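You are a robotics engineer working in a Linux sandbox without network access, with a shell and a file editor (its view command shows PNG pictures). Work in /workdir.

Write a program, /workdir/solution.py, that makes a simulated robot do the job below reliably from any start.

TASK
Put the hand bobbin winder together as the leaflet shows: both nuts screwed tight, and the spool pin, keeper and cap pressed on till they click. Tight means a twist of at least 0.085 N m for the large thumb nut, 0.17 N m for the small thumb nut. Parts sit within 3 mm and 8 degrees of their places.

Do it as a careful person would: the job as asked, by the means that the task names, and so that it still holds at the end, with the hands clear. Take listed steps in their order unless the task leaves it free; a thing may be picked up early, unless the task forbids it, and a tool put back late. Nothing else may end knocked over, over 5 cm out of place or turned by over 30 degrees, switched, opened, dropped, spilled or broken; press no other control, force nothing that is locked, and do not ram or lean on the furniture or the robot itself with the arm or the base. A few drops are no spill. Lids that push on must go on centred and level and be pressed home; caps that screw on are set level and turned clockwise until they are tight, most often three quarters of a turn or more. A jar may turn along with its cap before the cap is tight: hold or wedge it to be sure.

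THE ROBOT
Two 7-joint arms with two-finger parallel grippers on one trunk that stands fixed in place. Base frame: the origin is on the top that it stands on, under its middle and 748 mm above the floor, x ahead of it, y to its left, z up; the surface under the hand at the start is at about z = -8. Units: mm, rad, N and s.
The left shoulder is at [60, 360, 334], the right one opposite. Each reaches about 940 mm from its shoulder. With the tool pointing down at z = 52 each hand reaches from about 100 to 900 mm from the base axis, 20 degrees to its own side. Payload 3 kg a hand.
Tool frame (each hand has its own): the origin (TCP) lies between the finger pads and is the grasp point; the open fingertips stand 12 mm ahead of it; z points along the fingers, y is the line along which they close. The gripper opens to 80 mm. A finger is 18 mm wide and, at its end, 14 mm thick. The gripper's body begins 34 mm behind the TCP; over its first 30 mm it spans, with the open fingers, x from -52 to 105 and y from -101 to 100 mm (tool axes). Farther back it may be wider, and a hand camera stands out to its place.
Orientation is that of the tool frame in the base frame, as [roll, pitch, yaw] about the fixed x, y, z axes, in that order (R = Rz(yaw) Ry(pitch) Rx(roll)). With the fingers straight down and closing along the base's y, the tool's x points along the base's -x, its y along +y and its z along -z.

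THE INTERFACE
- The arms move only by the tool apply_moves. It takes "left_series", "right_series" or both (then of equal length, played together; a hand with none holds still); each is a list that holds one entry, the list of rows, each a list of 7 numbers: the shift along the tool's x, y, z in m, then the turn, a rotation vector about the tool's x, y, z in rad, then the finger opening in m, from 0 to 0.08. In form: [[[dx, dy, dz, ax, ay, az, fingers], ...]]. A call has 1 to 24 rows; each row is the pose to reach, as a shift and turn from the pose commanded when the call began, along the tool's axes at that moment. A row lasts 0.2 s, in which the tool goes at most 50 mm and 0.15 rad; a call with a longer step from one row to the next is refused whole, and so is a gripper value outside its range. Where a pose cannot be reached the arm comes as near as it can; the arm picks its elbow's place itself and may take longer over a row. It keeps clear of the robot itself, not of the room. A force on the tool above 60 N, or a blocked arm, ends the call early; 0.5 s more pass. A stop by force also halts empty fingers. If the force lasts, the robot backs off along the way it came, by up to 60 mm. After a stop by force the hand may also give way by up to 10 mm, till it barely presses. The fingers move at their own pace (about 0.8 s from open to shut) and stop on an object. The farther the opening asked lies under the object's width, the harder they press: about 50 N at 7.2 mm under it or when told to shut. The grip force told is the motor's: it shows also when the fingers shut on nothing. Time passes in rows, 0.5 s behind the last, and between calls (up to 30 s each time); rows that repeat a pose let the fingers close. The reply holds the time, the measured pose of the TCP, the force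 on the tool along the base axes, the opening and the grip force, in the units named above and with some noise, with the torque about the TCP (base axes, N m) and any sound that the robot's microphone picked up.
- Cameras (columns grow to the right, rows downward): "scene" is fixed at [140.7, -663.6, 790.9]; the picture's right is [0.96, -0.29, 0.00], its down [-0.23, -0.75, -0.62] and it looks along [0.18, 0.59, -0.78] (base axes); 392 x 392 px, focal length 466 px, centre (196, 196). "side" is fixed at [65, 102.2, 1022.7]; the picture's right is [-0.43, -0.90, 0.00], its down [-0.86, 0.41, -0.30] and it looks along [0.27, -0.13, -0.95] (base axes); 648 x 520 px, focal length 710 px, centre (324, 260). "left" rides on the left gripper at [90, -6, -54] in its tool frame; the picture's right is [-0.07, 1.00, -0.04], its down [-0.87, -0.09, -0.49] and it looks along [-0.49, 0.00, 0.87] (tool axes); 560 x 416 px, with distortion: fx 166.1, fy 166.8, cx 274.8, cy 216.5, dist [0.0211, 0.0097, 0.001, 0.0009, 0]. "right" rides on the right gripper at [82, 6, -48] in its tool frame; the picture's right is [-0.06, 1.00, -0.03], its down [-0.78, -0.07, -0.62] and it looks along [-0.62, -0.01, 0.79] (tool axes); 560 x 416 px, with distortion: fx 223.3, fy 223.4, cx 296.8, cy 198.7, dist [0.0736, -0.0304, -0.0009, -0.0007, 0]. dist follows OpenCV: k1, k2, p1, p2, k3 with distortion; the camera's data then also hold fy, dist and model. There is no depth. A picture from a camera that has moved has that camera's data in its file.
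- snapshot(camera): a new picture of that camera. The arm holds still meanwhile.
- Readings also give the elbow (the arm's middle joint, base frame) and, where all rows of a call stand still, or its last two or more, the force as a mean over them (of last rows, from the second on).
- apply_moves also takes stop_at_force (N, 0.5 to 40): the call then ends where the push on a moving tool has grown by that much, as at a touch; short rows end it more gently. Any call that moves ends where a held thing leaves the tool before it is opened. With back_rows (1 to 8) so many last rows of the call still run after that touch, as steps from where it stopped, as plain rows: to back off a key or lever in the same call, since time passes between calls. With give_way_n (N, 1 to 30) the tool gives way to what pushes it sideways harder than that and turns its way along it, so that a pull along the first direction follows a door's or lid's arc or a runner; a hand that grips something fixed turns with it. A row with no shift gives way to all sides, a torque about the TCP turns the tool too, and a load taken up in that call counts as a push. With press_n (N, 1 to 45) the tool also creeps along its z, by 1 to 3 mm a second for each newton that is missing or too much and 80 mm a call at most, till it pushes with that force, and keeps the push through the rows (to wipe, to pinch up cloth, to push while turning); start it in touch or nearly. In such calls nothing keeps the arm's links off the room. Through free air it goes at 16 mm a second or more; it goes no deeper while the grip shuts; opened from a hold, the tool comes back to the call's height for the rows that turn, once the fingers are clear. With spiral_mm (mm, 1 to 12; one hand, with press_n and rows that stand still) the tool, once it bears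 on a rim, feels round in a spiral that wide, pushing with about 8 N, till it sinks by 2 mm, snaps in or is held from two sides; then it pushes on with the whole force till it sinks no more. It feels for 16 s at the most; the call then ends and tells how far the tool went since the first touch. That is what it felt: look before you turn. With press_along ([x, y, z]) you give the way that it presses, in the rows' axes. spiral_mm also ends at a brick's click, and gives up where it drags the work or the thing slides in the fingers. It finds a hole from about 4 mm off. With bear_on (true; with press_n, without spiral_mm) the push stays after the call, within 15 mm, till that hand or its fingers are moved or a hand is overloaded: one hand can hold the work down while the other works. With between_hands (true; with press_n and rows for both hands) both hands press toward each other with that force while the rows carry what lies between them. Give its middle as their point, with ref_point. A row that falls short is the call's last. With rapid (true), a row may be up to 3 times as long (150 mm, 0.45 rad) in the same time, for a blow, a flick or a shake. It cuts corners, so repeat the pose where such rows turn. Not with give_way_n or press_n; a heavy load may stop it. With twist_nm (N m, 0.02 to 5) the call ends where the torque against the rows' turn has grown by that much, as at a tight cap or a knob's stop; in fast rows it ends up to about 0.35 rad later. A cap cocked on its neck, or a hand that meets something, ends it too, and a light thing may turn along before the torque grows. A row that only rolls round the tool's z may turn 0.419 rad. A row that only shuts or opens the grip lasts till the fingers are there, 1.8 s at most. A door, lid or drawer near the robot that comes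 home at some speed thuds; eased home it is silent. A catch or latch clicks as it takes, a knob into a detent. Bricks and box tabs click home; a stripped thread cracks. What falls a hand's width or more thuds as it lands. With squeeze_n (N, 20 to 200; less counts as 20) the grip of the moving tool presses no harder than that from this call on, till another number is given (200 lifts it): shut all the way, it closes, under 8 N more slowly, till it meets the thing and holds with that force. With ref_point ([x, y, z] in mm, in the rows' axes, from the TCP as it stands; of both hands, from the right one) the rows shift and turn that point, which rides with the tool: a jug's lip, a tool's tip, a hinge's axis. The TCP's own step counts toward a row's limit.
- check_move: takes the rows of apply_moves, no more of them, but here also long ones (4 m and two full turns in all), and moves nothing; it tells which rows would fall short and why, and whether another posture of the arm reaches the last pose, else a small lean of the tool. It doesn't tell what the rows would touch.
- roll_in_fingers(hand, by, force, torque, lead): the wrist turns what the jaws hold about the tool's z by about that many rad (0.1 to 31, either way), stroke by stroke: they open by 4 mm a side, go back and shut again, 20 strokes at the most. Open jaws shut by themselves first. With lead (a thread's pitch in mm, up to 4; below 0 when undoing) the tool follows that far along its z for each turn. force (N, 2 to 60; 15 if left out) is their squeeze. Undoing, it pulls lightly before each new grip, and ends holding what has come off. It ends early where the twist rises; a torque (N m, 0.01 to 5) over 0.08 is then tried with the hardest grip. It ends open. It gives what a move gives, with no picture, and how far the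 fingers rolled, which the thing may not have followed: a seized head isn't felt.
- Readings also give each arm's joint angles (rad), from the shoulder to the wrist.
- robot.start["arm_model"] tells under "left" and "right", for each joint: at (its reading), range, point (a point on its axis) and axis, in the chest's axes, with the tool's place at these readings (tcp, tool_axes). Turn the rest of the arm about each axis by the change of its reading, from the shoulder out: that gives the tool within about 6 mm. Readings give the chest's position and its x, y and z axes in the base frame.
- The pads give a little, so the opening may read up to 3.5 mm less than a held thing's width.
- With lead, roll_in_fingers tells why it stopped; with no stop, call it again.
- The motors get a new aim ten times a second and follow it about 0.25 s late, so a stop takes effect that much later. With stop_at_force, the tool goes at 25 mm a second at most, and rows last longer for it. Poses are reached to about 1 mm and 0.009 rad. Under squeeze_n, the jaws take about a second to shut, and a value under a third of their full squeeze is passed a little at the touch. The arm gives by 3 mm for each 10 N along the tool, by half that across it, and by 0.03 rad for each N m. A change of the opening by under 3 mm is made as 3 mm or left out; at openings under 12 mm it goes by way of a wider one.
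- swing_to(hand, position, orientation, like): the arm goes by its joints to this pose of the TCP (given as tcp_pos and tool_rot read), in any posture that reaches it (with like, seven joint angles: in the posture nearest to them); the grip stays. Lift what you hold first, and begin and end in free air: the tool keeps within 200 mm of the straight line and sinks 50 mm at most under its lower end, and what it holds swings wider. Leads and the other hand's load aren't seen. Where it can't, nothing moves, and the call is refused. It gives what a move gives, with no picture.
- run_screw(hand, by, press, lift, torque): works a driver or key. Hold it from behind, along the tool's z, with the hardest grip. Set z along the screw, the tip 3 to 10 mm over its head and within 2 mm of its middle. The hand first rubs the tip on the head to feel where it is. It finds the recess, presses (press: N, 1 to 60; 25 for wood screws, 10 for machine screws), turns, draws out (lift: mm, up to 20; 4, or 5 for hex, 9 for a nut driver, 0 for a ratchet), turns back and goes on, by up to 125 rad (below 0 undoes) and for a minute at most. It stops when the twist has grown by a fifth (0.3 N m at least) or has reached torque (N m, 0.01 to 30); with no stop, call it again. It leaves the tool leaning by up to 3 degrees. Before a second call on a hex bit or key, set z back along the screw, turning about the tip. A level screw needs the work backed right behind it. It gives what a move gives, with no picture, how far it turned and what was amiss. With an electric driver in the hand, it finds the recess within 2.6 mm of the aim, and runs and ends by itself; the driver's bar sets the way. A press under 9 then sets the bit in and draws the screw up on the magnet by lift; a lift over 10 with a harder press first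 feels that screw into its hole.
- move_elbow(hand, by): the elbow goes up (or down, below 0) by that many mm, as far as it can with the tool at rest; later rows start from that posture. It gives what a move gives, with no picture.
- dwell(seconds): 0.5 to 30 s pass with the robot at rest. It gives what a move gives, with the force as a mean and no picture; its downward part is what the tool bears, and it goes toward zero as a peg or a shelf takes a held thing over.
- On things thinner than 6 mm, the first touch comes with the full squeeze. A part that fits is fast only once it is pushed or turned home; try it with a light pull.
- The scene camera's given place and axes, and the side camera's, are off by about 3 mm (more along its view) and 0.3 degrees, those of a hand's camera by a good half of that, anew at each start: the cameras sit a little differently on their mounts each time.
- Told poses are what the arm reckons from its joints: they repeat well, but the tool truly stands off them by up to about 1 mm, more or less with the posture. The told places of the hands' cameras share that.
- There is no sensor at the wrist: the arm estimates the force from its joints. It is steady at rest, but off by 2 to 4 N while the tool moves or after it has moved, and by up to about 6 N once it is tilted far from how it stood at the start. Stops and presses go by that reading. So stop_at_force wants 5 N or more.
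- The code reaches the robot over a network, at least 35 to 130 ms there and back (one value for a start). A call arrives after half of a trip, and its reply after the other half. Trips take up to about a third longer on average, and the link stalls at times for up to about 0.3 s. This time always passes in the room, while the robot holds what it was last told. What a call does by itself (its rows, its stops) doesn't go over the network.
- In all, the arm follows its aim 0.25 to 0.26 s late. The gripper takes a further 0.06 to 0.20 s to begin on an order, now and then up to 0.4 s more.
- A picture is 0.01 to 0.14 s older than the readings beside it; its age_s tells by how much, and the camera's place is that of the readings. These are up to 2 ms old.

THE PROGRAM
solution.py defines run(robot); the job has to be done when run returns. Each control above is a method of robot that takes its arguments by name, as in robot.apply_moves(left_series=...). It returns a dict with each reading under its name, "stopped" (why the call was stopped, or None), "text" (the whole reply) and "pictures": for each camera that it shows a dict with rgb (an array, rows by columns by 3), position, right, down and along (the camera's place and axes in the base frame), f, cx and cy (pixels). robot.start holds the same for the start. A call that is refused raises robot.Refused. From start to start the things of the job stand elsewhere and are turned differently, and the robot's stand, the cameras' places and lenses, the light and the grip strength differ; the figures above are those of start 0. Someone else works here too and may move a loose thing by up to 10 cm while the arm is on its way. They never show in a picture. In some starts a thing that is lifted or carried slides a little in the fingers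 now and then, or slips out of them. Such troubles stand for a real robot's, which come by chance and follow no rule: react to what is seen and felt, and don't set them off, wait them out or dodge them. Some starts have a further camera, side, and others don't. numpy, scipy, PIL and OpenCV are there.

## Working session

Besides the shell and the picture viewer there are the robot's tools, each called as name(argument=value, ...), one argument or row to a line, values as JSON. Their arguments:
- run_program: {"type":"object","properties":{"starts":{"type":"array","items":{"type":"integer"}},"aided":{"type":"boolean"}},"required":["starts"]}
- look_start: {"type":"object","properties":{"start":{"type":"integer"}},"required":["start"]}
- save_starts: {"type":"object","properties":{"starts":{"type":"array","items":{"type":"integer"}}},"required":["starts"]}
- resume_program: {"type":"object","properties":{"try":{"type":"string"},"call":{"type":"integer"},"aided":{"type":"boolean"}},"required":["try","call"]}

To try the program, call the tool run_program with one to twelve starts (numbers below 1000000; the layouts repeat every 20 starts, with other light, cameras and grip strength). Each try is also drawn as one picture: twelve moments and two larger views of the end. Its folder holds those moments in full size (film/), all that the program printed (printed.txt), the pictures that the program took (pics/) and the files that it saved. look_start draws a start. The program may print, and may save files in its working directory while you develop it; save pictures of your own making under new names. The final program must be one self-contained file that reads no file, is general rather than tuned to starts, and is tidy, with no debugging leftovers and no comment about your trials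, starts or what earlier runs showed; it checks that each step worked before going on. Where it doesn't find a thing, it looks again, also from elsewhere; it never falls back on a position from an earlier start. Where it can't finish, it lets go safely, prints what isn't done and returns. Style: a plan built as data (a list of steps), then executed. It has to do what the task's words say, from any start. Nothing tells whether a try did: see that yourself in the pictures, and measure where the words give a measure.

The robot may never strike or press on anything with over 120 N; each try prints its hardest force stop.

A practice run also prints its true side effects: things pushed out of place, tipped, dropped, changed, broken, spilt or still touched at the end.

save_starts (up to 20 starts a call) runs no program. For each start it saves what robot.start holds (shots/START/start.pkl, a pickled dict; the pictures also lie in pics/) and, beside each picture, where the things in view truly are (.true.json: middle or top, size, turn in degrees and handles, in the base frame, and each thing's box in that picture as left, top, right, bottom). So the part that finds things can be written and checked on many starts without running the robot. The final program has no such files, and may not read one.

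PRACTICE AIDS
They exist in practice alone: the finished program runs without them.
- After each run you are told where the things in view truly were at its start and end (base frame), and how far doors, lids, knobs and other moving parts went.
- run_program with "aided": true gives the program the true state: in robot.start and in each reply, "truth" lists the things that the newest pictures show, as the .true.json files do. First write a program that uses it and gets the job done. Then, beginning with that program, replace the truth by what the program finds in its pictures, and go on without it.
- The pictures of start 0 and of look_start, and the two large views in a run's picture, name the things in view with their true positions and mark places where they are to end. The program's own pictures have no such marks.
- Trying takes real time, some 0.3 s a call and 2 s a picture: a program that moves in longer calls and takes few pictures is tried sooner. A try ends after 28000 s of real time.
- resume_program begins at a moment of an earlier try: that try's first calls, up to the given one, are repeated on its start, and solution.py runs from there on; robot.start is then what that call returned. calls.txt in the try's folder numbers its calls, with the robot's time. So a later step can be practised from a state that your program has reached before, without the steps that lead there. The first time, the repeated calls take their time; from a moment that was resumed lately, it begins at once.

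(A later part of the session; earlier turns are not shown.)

```bash
cd /workdir && wc -l src/*.py && cat src/f_plan.py
```

```text
  161 src/a_kit.py
  202 src/b_vision.py
   72 src/c_search.py
  280 src/d_scene.py
  278 src/e_hand.py
  205 src/f_plan.py
  533 src/g_job.py
   46 src/h_run.py
 1777 total
# --------------------------------------------------------------------------- choosing grips

TILTS = (0.0, -0.15, -0.3, -0.45, -0.6, 0.15)
TIPPING = (-0.7, 0.3)            # the farthest that a hand can tilt just over the board
ROLLS = (0.0, 0.12, -0.12, 0.24, -0.24, 0.34, -0.34)
PAD = np.array([0.0, 0.0, 3.0])  # the point between the pads that a part's axis goes through
DETOUR = 25.0                    # the cost of first moving a part to a better place
CRAMPED = 6.5                    # the cost of a grip at which it may be better to slide the part first
HOVER = 135.0                    # height of the TCP over the board when it travels


@dataclass
class Stance:
    """A pose for a hand, and how awkward it is."""
    cost: float
    hand: Hand
    pos: np.ndarray
    attitude: np.ndarray
    opening: float
    slide: np.ndarray = None  # where shut fingers are to draw a part from there


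def corners(boxes):
    return np.vstack([lattice(*box.T) for box in boxes])


def grip_width(step, scale, along=None):
    """How wide the part is where it is held: from above, or from the side so far along it."""
    height = step.grip if along is None else along - 9
    return 2 * scale * outer_radius(step.part, height, height + 18)


def upright_tcp(tip, attitude, axis=UP):
    """Where the TCP is when it holds a part by its top, with the fingers' foremost edge level with tip."""
    rot = tool_axes(attitude)
    return tip + 9 * axis * abs(axis @ rot[:, ::2]).sum() - rot @ PAD


def upright_tilt(held):
    """The tilt at which a held part stands upright."""
    return np.arctan2(-held.axis[0], -held.axis[2])


def yaws_round(hand, place):
    return hand.arm.easy_yaw(place) + np.arange(-2.6, 2.61, 0.2)


def stances(scene, hand, poses, opening, obstacles, leeway=9.0):
    """Those of the poses (place, attitude) that are clear and in reach from above, the best first.

    To keep the fingers off the ground, a pose may be raised by as much as the leeway.
    """
    boxes = hand.boxes(opening)
    tips, others = corners(boxes[1:3] + [[-2, -2, 0], [2, 2, 0]]), corners(np.delete(boxes, (1, 2), 0))
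    rated = []
    for pos, attitude in poses:
        rot = tool_axes(attitude)
        points = np.vstack([pos + tips @ rot.T - 1.3 * UP, pos + others @ rot.T - 4 * UP])
        rise = max((scene.ground(points) - points[:, 2]).max(), 0)
        pos = pos - rise * rot[:, 2] / abs(rot[2, 2])
        gap = clearance(obstacles, pos, rot, boxes) if rise <= leeway else 0
        if gap > 1:
            out = np.linalg.norm(hand.arm.outreach(pos, attitude))
            cost = (8 / min(gap, 12) + 2 * abs(attitude[1]) ** 0.5 + 6 * abs(attitude[2]) + (rise / 5) ** 2
                    + 0.08 * (attitude[0] - hand.arm.easy_yaw(pos)) ** 2
                    + max((out - 560) / 200, (335 - out) / 25, 0)
                    + sum(bad.cost for bad in scene.shunned if bad.hand is hand
                          and np.linalg.norm((bad.pos - pos)[:2]) < 90 and abs(bad.attitude[0] - attitude[0]) < 0.7))
            rated.append(Stance(cost, hand, pos, np.array(attitude), opening))
    for stance in sorted(rated, key=lambda stance: stance.cost):
        over = np.array([*stance.pos[:2], max(scene.level + HOVER + 15, stance.pos[2] + 90)])
        if hand.reaches(over, stance.attitude) and hand.reaches(stance.pos, stance.attitude):
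            yield stance


def seat_stance(scene, hand, step, tilt):
    """The best pose in which to hold the part at its seat, or None."""
    tip = scene.seat(step).at(step.grip)
    attitudes = [(yaw, tilt, 0.0) for yaw in yaws_round(hand, tip)]
    return next(stances(scene, hand, [(upright_tcp(tip, attitude), attitude) for attitude in attitudes],
                        grip_width(step, scene.scale) + PLAY, scene.obstacles(post=step.post)), None)


def hold_stance(scene, hand, step):
    """The best pose for shut fingers to bear on an end of the plate, with room for a hand at the part's seat."""
    room = skin(replace(scene.seat(step), scale=1.0, rows=stack([(112, 40, 300)])), 8)
    spots = scene.base.world(lattice((-104, 104), (-50, -25, 0, 25, 50), [PLATE_TOP + 2]))
    poses = [(spot - 12 * tool_axes((yaw, tilt, 0))[:, 2], (yaw, tilt, 0)) for spot in spots
             for yaw in yaws_round(hand, spot)[::2] for tilt in (0, 0.2, 0.35, 0.5, -0.3)
             if hand.arm.sign * (spot - scene.base.pos)[1] > 0]
    return next(stances(scene, hand, poses, 0, np.vstack([scene.obstacles(), room])), None)


def pick_poses(hand, part, step, tilt, along):
    """Poses in which the fingers close across a part's axis, from its top or so far along its side."""
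    x, y, z = part.axis
    if along is None:
        lean = turn(part.lean * unit(np.array([-y, x, 0])))
        attitudes = [attitude_of(lean @ tool_axes((yaw, tilt, 0)), yaw) for yaw in yaws_round(hand, part.pos)]
        return [(upright_tcp(part.at(step.grip), attitude, part.axis), attitude) for attitude in attitudes]
    easy = hand.arm.easy_yaw(part.pos)
    attitudes = [(easy + wrap(np.arctan2(way * y, way * x) + way * np.tan(roll) * z - easy), tilt, roll)
                 for way in (1, -1) for roll in ROLLS]
    if part.name in SQUAT:
        tip = part.middle + (3 - part.scale * lying_pose(part.name)[0]) * UP
        return [(upright_tcp(tip, attitude), attitude) for attitude in attitudes]
    return [(part.at(along) - tool_axes(attitude) @ PAD, attitude) for attitude in attitudes]


def free_end(held, step):
    """How far along a part that one hand holds from the side the other hand's pads can take it."""
    return max(step.grip + 9, held.local(PAD)[2] + 27)


def handover_stances(scene, giver, taker, held, opening, step):
    """Poses in which a part held from the side is taken by its top, or None if there are none."""
    def works(stance):
        rot = tool_axes(stance.attitude)
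        return (clearance(obstacles, stance.pos, rot, stance.hand.boxes(stance.opening)) > 10
                and all(stance.hand.reaches(stance.pos - back * rot[:, 2], stance.attitude) for back in (0, 90)))

    along = free_end(held, step)
    if along > HEIGHT[step.part]:
        return None
    obstacles, way = scene.obstacles(), np.sign(upright_tilt(held))
    shell = np.vstack([lattice(*[np.linspace(low, high, int((high - low) / 12) + 2) for low, high in box.T])
                       for box in giver.boxes(opening)])
    for lean, slant in ((0.85, 0.0), (0.65, 0.0), (0.75, 0.2), (0.65, 0.4)):
        for x, y in ((400, 230), (400, 150), (400, -200), (420, 0)):
            give = Stance(8 * slant, giver, np.array([x, scene.base.pos[1] + giver.arm.sign * y, scene.level + 170]),
                          np.array([-way * giver.arm.sign * np.pi / 2, upright_tilt(held) - way * lean, 0]), opening)
            part = held.moved(give.pos, tool_axes(give.attitude))
            attitude = np.array([giver.arm.sign * np.pi / 2, lean + slant, 0])
            take = Stance(give.cost, taker, part.at(along) - tool_axes(attitude) @ PAD,
                          attitude, grip_width(step, scene.scale, along) + PLAY + 4)
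            gap = clearance(give.pos + shell @ tool_axes(give.attitude).T, take.pos, tool_axes(attitude),
                            taker.boxes(take.opening))
            if gap > 4 and works(give) and works(take):
                return give, take
    return None


def onward_cost(scene, stance, other, part, step):
    """How awkward it is to go on with a part that was taken in this way."""
    held = part.seen_from(stance.pos, tool_axes(stance.attitude))
    if not part.lying:
        then = seat_stance(scene, stance.hand, step, upright_tilt(held))
    elif part.name in LONG:
        then = (handover_stances(scene, stance.hand, other, held, stance.opening, step) or [None])[0]
    else:
        return 0.0 if upright_tilt(held) * stance.attitude[1] < 0 else DETOUR
    return then.cost if then else DETOUR


def pick_stance(scene, hands, part, step, only=None, slide=0.0):
    """The best way to take a loose part such that it can also be brought to its seat, or else be stood up."""
    around, best, least = scene.obstacles(without=part), None, np.inf
    part = replace(part, pos=part.pos + slide)
    tilts = (*TIPPING, 0.0) if part.lying and part.name in SQUAT else TILTS
    places = (step.side_grips or [HEIGHT[part.name] / 2]) if part.lying else [None]
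    for tilt, along, (hand, other) in product(tilts, places, (hands, hands[::-1])):
        if only not in (None, hand) or least < 1.4 + 2 * abs(tilt) ** 0.5:
            continue
        width = grip_width(step, scene.scale, along)
        rows = part.rows[len(PROFILES[part.name]):] if along is None else part.rows[part.rows[:, 2] > width]
        obstacles = np.vstack([around, skin(replace(part, rows=rows))]) if len(rows) else around
        bite = min(4.5, 0.55 * HEIGHT[part.name]) + 5 * abs(tilt)
        leeway = 9.0 if part.lying else np.clip((HEIGHT[part.name] - step.grip) * scene.scale - bite, 0, 9)
        options = stances(scene, hand, pick_poses(hand, part, step, tilt, along), width + PLAY, obstacles, leeway)
        for stance in islice(options, 3 if part.lying else 1):
            cost = stance.cost + onward_cost(scene, stance, other, part, step)
            if cost < least:
                best, least = replace(stance, cost=cost), cost
    return best


def slide_stances(scene, hands, part, step, only=None):
    """Poses for shut fingers on a part's top that draw it to a place where it can be taken."""
    around, shell = scene.obstacles(without=part), skin(part)
    summit = shell[shell[:, 2] > shell[:, 2].max() - 1].mean(0)
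    near = around[np.linalg.norm(around - summit, axis=1) < 160]
    for distance, heading in lattice((35, 70), np.arange(0, 2 * np.pi, np.pi / 8)):
        way = np.linspace(0, distance, 8)[:, None, None] * (np.cos(heading), np.sin(heading), 0)
        swept = np.vstack(shell[::3] + way[1:])
        if ((scene.ground(swept) > swept[:, 2] + 2).any() or np.ptp(scene.ground(summit + way)) > 1
                or (cdist(near, swept) < 4).any()):
            continue
        then = pick_stance(scene, hands, part, step, slide=way[-1, 0])
        for hand in hands:
            if then and only in (None, hand):
                attitudes = [(yaw, tilt, 0) for yaw in yaws_round(hand, summit) for tilt in (0, 0.15, 0.3, -0.3, -0.6)]
                poses = [(summit - tool_axes(each) @ (8 * np.sign(each[1]), 0, 12), each) for each in attitudes]
                for stance in islice(stances(scene, hand, poses, 0, np.vstack(around - way[[0, 3, 7]])), 1):
                    cost = stance.cost + then.cost + distance / 35 + len(scene.shunned)
                    yield replace(stance, cost=cost, slide=way[-1, 0])


def next_stance(scene, hands, part, step, only=None):
    """How to take a loose part, or to slide it where it stands too cramped for that; None if neither works."""
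    options = [stance for stance in [pick_stance(scene, hands, part, step, only)] if stance]
    if not options or options[0].cost > CRAMPED and part.name in (*SQUAT, "spool pin"):
        options += slide_stances(scene, hands, part, step, only)
    return min(options, key=lambda stance: stance.cost, default=None)
```

```bash
cd /workdir && cat src/d_scene.py
```

```text
# --------------------------------------------------------------------------- the work place

def skin(body, spacing=5.0):
    """Points on the tops and sides of a body's cylinders."""
    points = []
    for x, y, r, low, high in body.rows[body.rows[:, 4] > body.rows[:, 3]]:
        rings = [(r, z) for z in np.arange(high, low, -2 * spacing)]
        for radius, z in rings + [(inner, high) for inner in np.arange(r - 2 * spacing, 0, -2 * spacing)]:
            angle = np.linspace(0, 2 * np.pi, int(2 * np.pi * radius / spacing) + 4, endpoint=False)
            points.append(np.c_[x + radius * np.cos(angle), y + radius * np.sin(angle), np.full_like(angle, z)])
    return body.world(np.vstack(points))


def crank(angles):
    """Rows for the wheel's handle at these angles."""
    return np.array([(CRANK_ARM * np.cos(a), CRANK_ARM * np.sin(a), CRANK_RADIUS, 12, CRANK_TOP) for a in angles])


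def with_handle(wheel, chart):
    """The wheel with its handle, which stands where the wheel looks the least red."""
    handles = crank(np.arange(0, 2 * np.pi, 0.07))
    cells = np.round((wheel.world(handles[:, [0, 1, 4]])[:, :2] - chart.grid[0, 0]) / chart.PITCH)
    cells = np.clip(cells.astype(int), 0, np.array(chart.covered.shape) - 1)
    red = cv2.blur(chart.tints(wheel.at(CRANK_TOP - 20)[2]) @ (1, 0, 1), (4, 4))
    return replace(wheel, rows=np.vstack([wheel.rows, handles[red[tuple(cells.T)].argmin()]]))


def propped(body):
    """Poses in which a thing that was taken for upright leans to one side or another."""
    lean, face = PROPPED[body.name], LOOKS[body.name][0][1]
    lowest = min(low * np.cos(lean) - r * np.sin(lean) for r, low, _ in PROFILES[body.name])
    for heading in np.linspace(0, 2 * np.pi, int(6 + 14 * lean), endpoint=False):
        rot = turn([lean * np.cos(heading), lean * np.sin(heading), 0])
        yield replace(body, pos=body.pos - body.scale * np.r_[face * rot[:2, 2], lowest], rot=rot)


def slid(body):
    """Poses along a lying thing's axis, where one of its rims is easily taken for another."""
    return [replace(body, pos=body.at(along) + rise * UP) for along, rise in lattice((0, -8, 8), (0, -4, 4))]


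def lying_pose(name, ground=np.zeros_like):
    """The height of a lying part's middle, and how its axis dips toward its top.

    ground tells the height under the points so far along it from the middle.
    """
    along, radius = np.vstack([lattice(np.linspace(low, high, 9) - HEIGHT[name] / 2, [r])
                               for r, low, high in PROFILES[name]]).T
    floor = ground(along)
    return min(((floor + radius * np.cos(dip) + along * np.sin(dip)).max(), dip) for dip in np.arange(-0.5, 0.5, 0.01))


def ribbing(spring, view):
    """How strongly the brightness ripples along a spring's axis, as it should from coil to coil."""
    x, y, _ = spring.local(view.pos)
    angle, height = np.meshgrid(np.arctan2(y, x) + np.linspace(-0.8, 0.8, 9), np.arange(2.5, 14.6, 0.75))
    side = spring.world(np.stack([7 * np.cos(angle), 7 * np.sin(angle), height], -1))
    grey = view.sample(view.project(side)).mean((1, 2)) + 1
    return np.median(abs(grey[4:] - 2 * grey[2:-2] + grey[:-4])) / grey.mean()


ROBOT = Body("robot", np.zeros(3), np.eye(3), 1.0,
             np.array([(60, 360, 108, 0, 330), (60, -360, 108, 0, 330), (0, 0, 90, 0, 330)], float))
ROBOT_SKIN = skin(ROBOT, 15)


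class Scene:
    """What is known of the board, the leaflet, the base and the things round it."""

    def __init__(self, base, views):
        self.base, self.level, self.scale = base, base.pos[2], base.scale
        self.loose, self.fixtures, self.mounted, self.shunned = [], [], [], []
        chart = Chart(views)
        tints = chart.tints(self.level)
        ring = abs((abs(base.flat(chart.grid)) - PLATE_HALF).max(-1) - 28) < 12
        green = likeness(cv2.blur(tints, (3, 3)), np.median(tints[ring], 0), BOARD_SPREAD) > 0.15
        green = cv2.morphologyEx(green.astype(np.uint8), cv2.MORPH_OPEN, np.ones((5, 5)))
        rims = cv2.findContours(green, cv2.RETR_EXTERNAL, cv2.CHAIN_APPROX_NONE)[0]
        if not rims:
            raise Trouble("the board was not found")
        rim = max(rims, key=cv2.contourArea)[:, 0]
        middle, size, degrees = cv2.minAreaRect(chart.grid[rim[:, 1], rim[:, 0]].astype(np.float32))
        self.board = Body("board", [*middle, self.level], turn([0, 0, np.radians(degrees)]), 1.0, ())
        self.board_half = np.array(size) / 2 + 4.5
        self.leaflet = self.find_leaflet(chart)

    def find_leaflet(self, chart):
        """A frame at the middle of the leaflet's lower edge, with y away from the robot."""
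        table = self.level - BOARD_THICKNESS
        paper = cv2.morphologyEx(likeness(chart.tints(table + 5), *PAPER_TINT), cv2.MORPH_CLOSE, np.ones((5, 5)))
        beyond = ~self.on_board(chart.grid) & self.on_board(chart.grid - (220, 0))
        strips = chart.matches(paper, lambda u, v: (abs(u) < LEAFLET_HALF) & (abs(v) < 12),
                               np.arange(-0.3, 0.31, 0.02) - np.pi / 2, 3, beyond)
        _, place, heading = min((strip for strip in strips if strip[0] >= 0.75 * strips[0][0]),
                                key=lambda strip: np.linalg.norm(strip[1] - self.board.pos[:2]))
        rot = turn([0, 0, heading])
        return Body("leaflet", [*place, table] - 12 * rot[:, 1], rot, 1.0, ())

    def on_board(self, places):
        return (abs(self.board.flat(places)) < self.board_half).all(-1)

    def ground(self, places):
        """The height of the table, the board or the base plate at these places."""
        on_plate = (abs(self.base.flat(places)) < PLATE_HALF).all(-1)
        return self.level + self.scale * np.where(on_plate, PLATE_TOP, -BOARD_THICKNESS * ~self.on_board(places))

    def levels(self, place):
        """The heights that a thing may stand at: near an edge there are two."""
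        return set(self.ground(place[:2] + lattice((-7, 7), (-7, 7))))

    def posts(self, without=None):
        return [replace(self.base, name=name, pos=self.base.world([*place, 0]), rows=stack(profile))
                for name, (place, profile) in POSTS.items() if name != without]

    def seat(self, step):
        """The step's part as it sits when it is home."""
        return Body(step.part, self.base.world([*POSTS[step.post][0], step.seat]), np.eye(3), self.scale)

    def assembly(self, without=None):
        return [self.seat(step) for step in self.mounted if step is not without]

    def vacant(self, places, others):
        """Which places are not taken by the robot, the leaflet, the posts or the other things."""
        behind = self.leaflet.flat(places)
        free = (abs(behind[..., 0]) > LEAFLET_HALF + 0.25 * behind[..., 1]) | (behind[..., 1] < 0)
        for x, y, r, _, _ in ROBOT.rows:
            free &= (abs(places - (x, y)) > r + 15).any(-1)
        for other in others + self.posts() + self.assembly():
            for _, _, r, low, high in other.rows[~other.rows[:, :2].any(1)]:
                for z in np.arange(low, high, 8) if other.lying else [low]:
                    free &= np.linalg.norm(places - other.at(z)[:2], axis=-1) > r + 6
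        return free

    def laid(self, name, place, heading):
        """A part that lies on its side with its middle over a place, maybe across an edge."""
        rot = turn([0, 0, heading])
        height, dip = lying_pose(name, lambda along: self.ground(place + np.outer(along, self.scale * rot[:2, 0]))
                                 / self.scale)
        rot = rot @ turn([0, np.pi / 2 + dip, 0])
        return Body(name, np.r_[place, 0] + self.scale * (height * UP - HEIGHT[name] / 2 * rot[:, 2]), rot, self.scale)

    def guesses(self, name, chart, allowed, lying):
        """Poses at which the map shows the thing's colour and shape, each with its contrast."""
        (radius, face), *look = LOOKS[name]
        scale, ground, half = self.scale, self.ground(chart.grid), HEIGHT[name] / 2
        if not lying:
            for stand in (0, PEG_HEIGHT) if name == "tension disc" else (0,):
                values = likeness(chart.tints(ground + (stand + face) * scale), *look)
                for contrast, place, _ in chart.matches(values, lambda u, v: np.hypot(u, v) < radius * scale,
                                                        count=3, allowed=allowed):
                    for level in self.levels(place):
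                        yield contrast, Body(name, [*place, level + stand * scale], np.eye(3), scale)
            return

        def side(u, v):
            return np.any([(abs(v) < r * scale) & (abs(u / scale + half - (low + high) / 2) < (high - low) / 2)
                           for r, low, high in PROFILES[name]], 0)

        values = likeness(chart.tints(ground + scale * lying_pose(name)[0]), *look)
        for contrast, place, heading in chart.matches(values, side, np.arange(0, 2 * np.pi, 0.13), 3, allowed):
            for flip in (0, np.pi):
                yield contrast, self.laid(name, place, heading + flip)

    def measure(self, body, views, others):
        """Fits a loose thing to the nearest views that show it."""
        views = sorted((view for view in views if view.sees(np.array([body.middle, body.top])).any()),
                       key=lambda view: np.linalg.norm(view.pos - body.middle))[:4]
        others = others + self.assembly()
        if body.lying and body.name in SQUAT:
            return fit(body, views, (3, 3, 0.3), (0.01, 0.01, 0.15), others=others)
        if body.lean > 0.05:
            large = body.name in LONG and any(np.linalg.norm(view.pos - body.middle) < 190 for view in views)
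            reaches = (14, 10) * large + (7, 5, 3, 2, 1.5)
            return fit(body, views, (3, 3, 5), (0.1, 0.1, 0.1), reaches=reaches, others=others)
        reaches = (9, 6, 4, 2.5, 1.5) if RADIUS[body.name] > 19 else (4, 2.5, 1.5)
        return fit(body, views, (3, 3, 4 if body.name in SHAFTS else 0.6), reaches=reaches, others=others)

    def best_fit(self, guesses, views, others):
        return best_of(self.measure(guess, views, others) for guess in guesses)

    def measure_closely(self, body, views, others):
        """Fits a thing from several guesses round its place. Only now it shows for sure whether a squat one lies."""
        if body.lean > 0.05 and not (body.lying and body.name in SQUAT):
            return self.best_fit(slid(body), views, others)
        name, place = body.name, body.middle[:2]
        levels = self.levels(place) if body.lying else self.levels(place) | {body.pos[2]}
        found, share = self.best_fit([replace(body, pos=[*place + offset, level], rot=np.eye(3)) for level in levels
                                      for offset in [(0, 0), *lattice((-2.5, 2.5), (-2.5, 2.5))]], views, others)
        if share < 0.6 and name in PROPPED:
            leaning = self.best_fit(propped(found if body.lying else body), views, others)
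            if leaning[1] > max(share + 0.15, 0.55):
                found, share = leaning
        if name in SQUAT and (body.lying or share < 0.6):
            guesses = [self.laid(name, place, heading) for heading in np.linspace(0, 2 * np.pi, 15, endpoint=False)]
            fits = [self.measure(guess, views, others) for guess in guesses + [body] * bool(body.lying)]
            if best_of(fits)[1] > share:
                coiled = views[-2:] if name == "tension spring" else []
                return max(fits, key=lambda result: result[1] + sum(ribbing(result[0], view) for view in coiled))
        return found, share

    def find(self, name, chart, others):
        """The thing of that name which the chart shows apart from the others, or None."""
        def rate(contrast, body, share):
            plain = share > 0.72 or share > (0.3 if name in SQUAT else 0.45) and contrast * share > 0.14
            if plain and contrast * share > rated[-1][0] and self.vacant(body.middle[:2], taken):
                rated.append((contrast * share, share, body))

        taken = others if name == "tension disc" else others + self.fixtures
        allowed = self.vacant(chart.grid, taken) & chart.covered
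        rated = [(0.04, 0.0, None)]
        for lying in (False, True) if name in LONG + SQUAT else (False,):
            for contrast, guess in self.guesses(name, chart, allowed, lying):
                contrast *= 1.0 if lying == (name == "spool pin") else 0.75
                if contrast > rated[-1][0]:
                    rate(contrast, *self.best_fit(slid(guess)[::3] if lying and name in SHAFTS else [guess],
                                                  chart.views, others))
        _, share, body = rated[-1]
        if share < 0.62 and name in PROPPED:
            for contrast, guess in self.guesses(name, chart, allowed, False):
                leaning = self.best_fit(propped(guess), chart.views, others) if contrast > 0.1 else (None, 0.0)
                if leaning[1] > max(share + 0.08, 0.55):
                    body, share = leaning
        return with_handle(body, chart) if body and name == "crank wheel" else body

    def take_stock(self, views, names):
        """Finds these things in views of the whole work top; those still at their places are kept."""
        chart, names = Chart(views), sorted(names, key=list(LOOKS).index)
        self.loose = [body for body in self.loose if self.measure(body, views, [])[1] > 0.5]
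        for name in names:
            missing = names.count(name) > sum(body.name == name for body in self.loose)
            body = missing and self.find(name, chart, self.loose)
            if body:
                self.loose.append(body)

    def note_fixtures(self):
        """The empty holders and the pegs under the discs belong to the board."""
        self.fixtures = [Body("holder", [*body.pos[:2], self.level], np.eye(3), self.scale) for body in self.loose
                         if body.name == "holder" or body.name == "tension disc" and body.pos[2] > self.level + 5]
        self.loose = [body for body in self.loose if body.name != "holder"]

    def follow(self, body, views, reach):
        """Finds a known thing again near its last place. Returns it, or None if it is gone."""
        others = [other for other in self.loose if other is not body]
        found, share = self.measure_closely(body, views, others)
        sure = share > (0.68 if found.lying and not body.lying else 0.55)
        if not sure or body.name == "crank wheel":
            reach += max(RADIUS[body.name], HEIGHT[body.name] / 2)
            chart = Chart(views, body.middle[:2] - reach, body.middle[:2] + reach)
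            spotted = self.find(body.name, chart, others)
            if spotted and spotted.name in SQUAT:
                spotted = self.measure_closely(spotted, views, others)[0]
            found = spotted or (found if sure else None)
        self.loose = others + [found] * bool(found)
        return found

    def follow_neighbours(self, part, views):
        """Updates the things round a part; one that the views don't show stays where it was."""
        for body in list(self.loose):
            near = body is not part and np.linalg.norm(body.middle - part.middle) < 170
            if near and sum(view.sees(body.middle) for view in views) > 1:
                if self.measure(body, views, [part])[1] < 0.3 and not self.follow(body, views, 110):
                    self.loose.append(body)

    def obstacles(self, without=None, post=None):
        """Points on all that a hand could hit, but for one loose thing or what is on one post."""
        bodies = [body for body in self.loose if body is not without]
        bodies += self.fixtures + self.posts(without=post)
        for step in self.mounted:
            if step.post != post:
                bodies.append(self.seat(step))
                if step.part == "crank wheel":
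                    bodies.append(replace(bodies[-1], rows=crank(np.arange(0, 2 * np.pi, 0.26))))
        plate = lattice(*[np.linspace(-half, half, int(half / 5)) for half in PLATE_HALF], [PLATE_TOP])
        sheet = lattice(np.linspace(-LEAFLET_HALF, LEAFLET_HALF, 29), np.arange(0, 200, 14.0),
                        np.linspace(0, LEAFLET_HEIGHT, 21))
        sheet = sheet[(sheet[:, 1] == 0) | (abs(sheet[:, 0]) == LEAFLET_HALF)]
        sheet[:, 1] += sheet[:, 2] * np.tan(LEAFLET_LEAN)
        return np.vstack([*map(skin, bodies), self.base.world(plate), self.leaflet.world(sheet[sheet[:, 1] < 200])])
```

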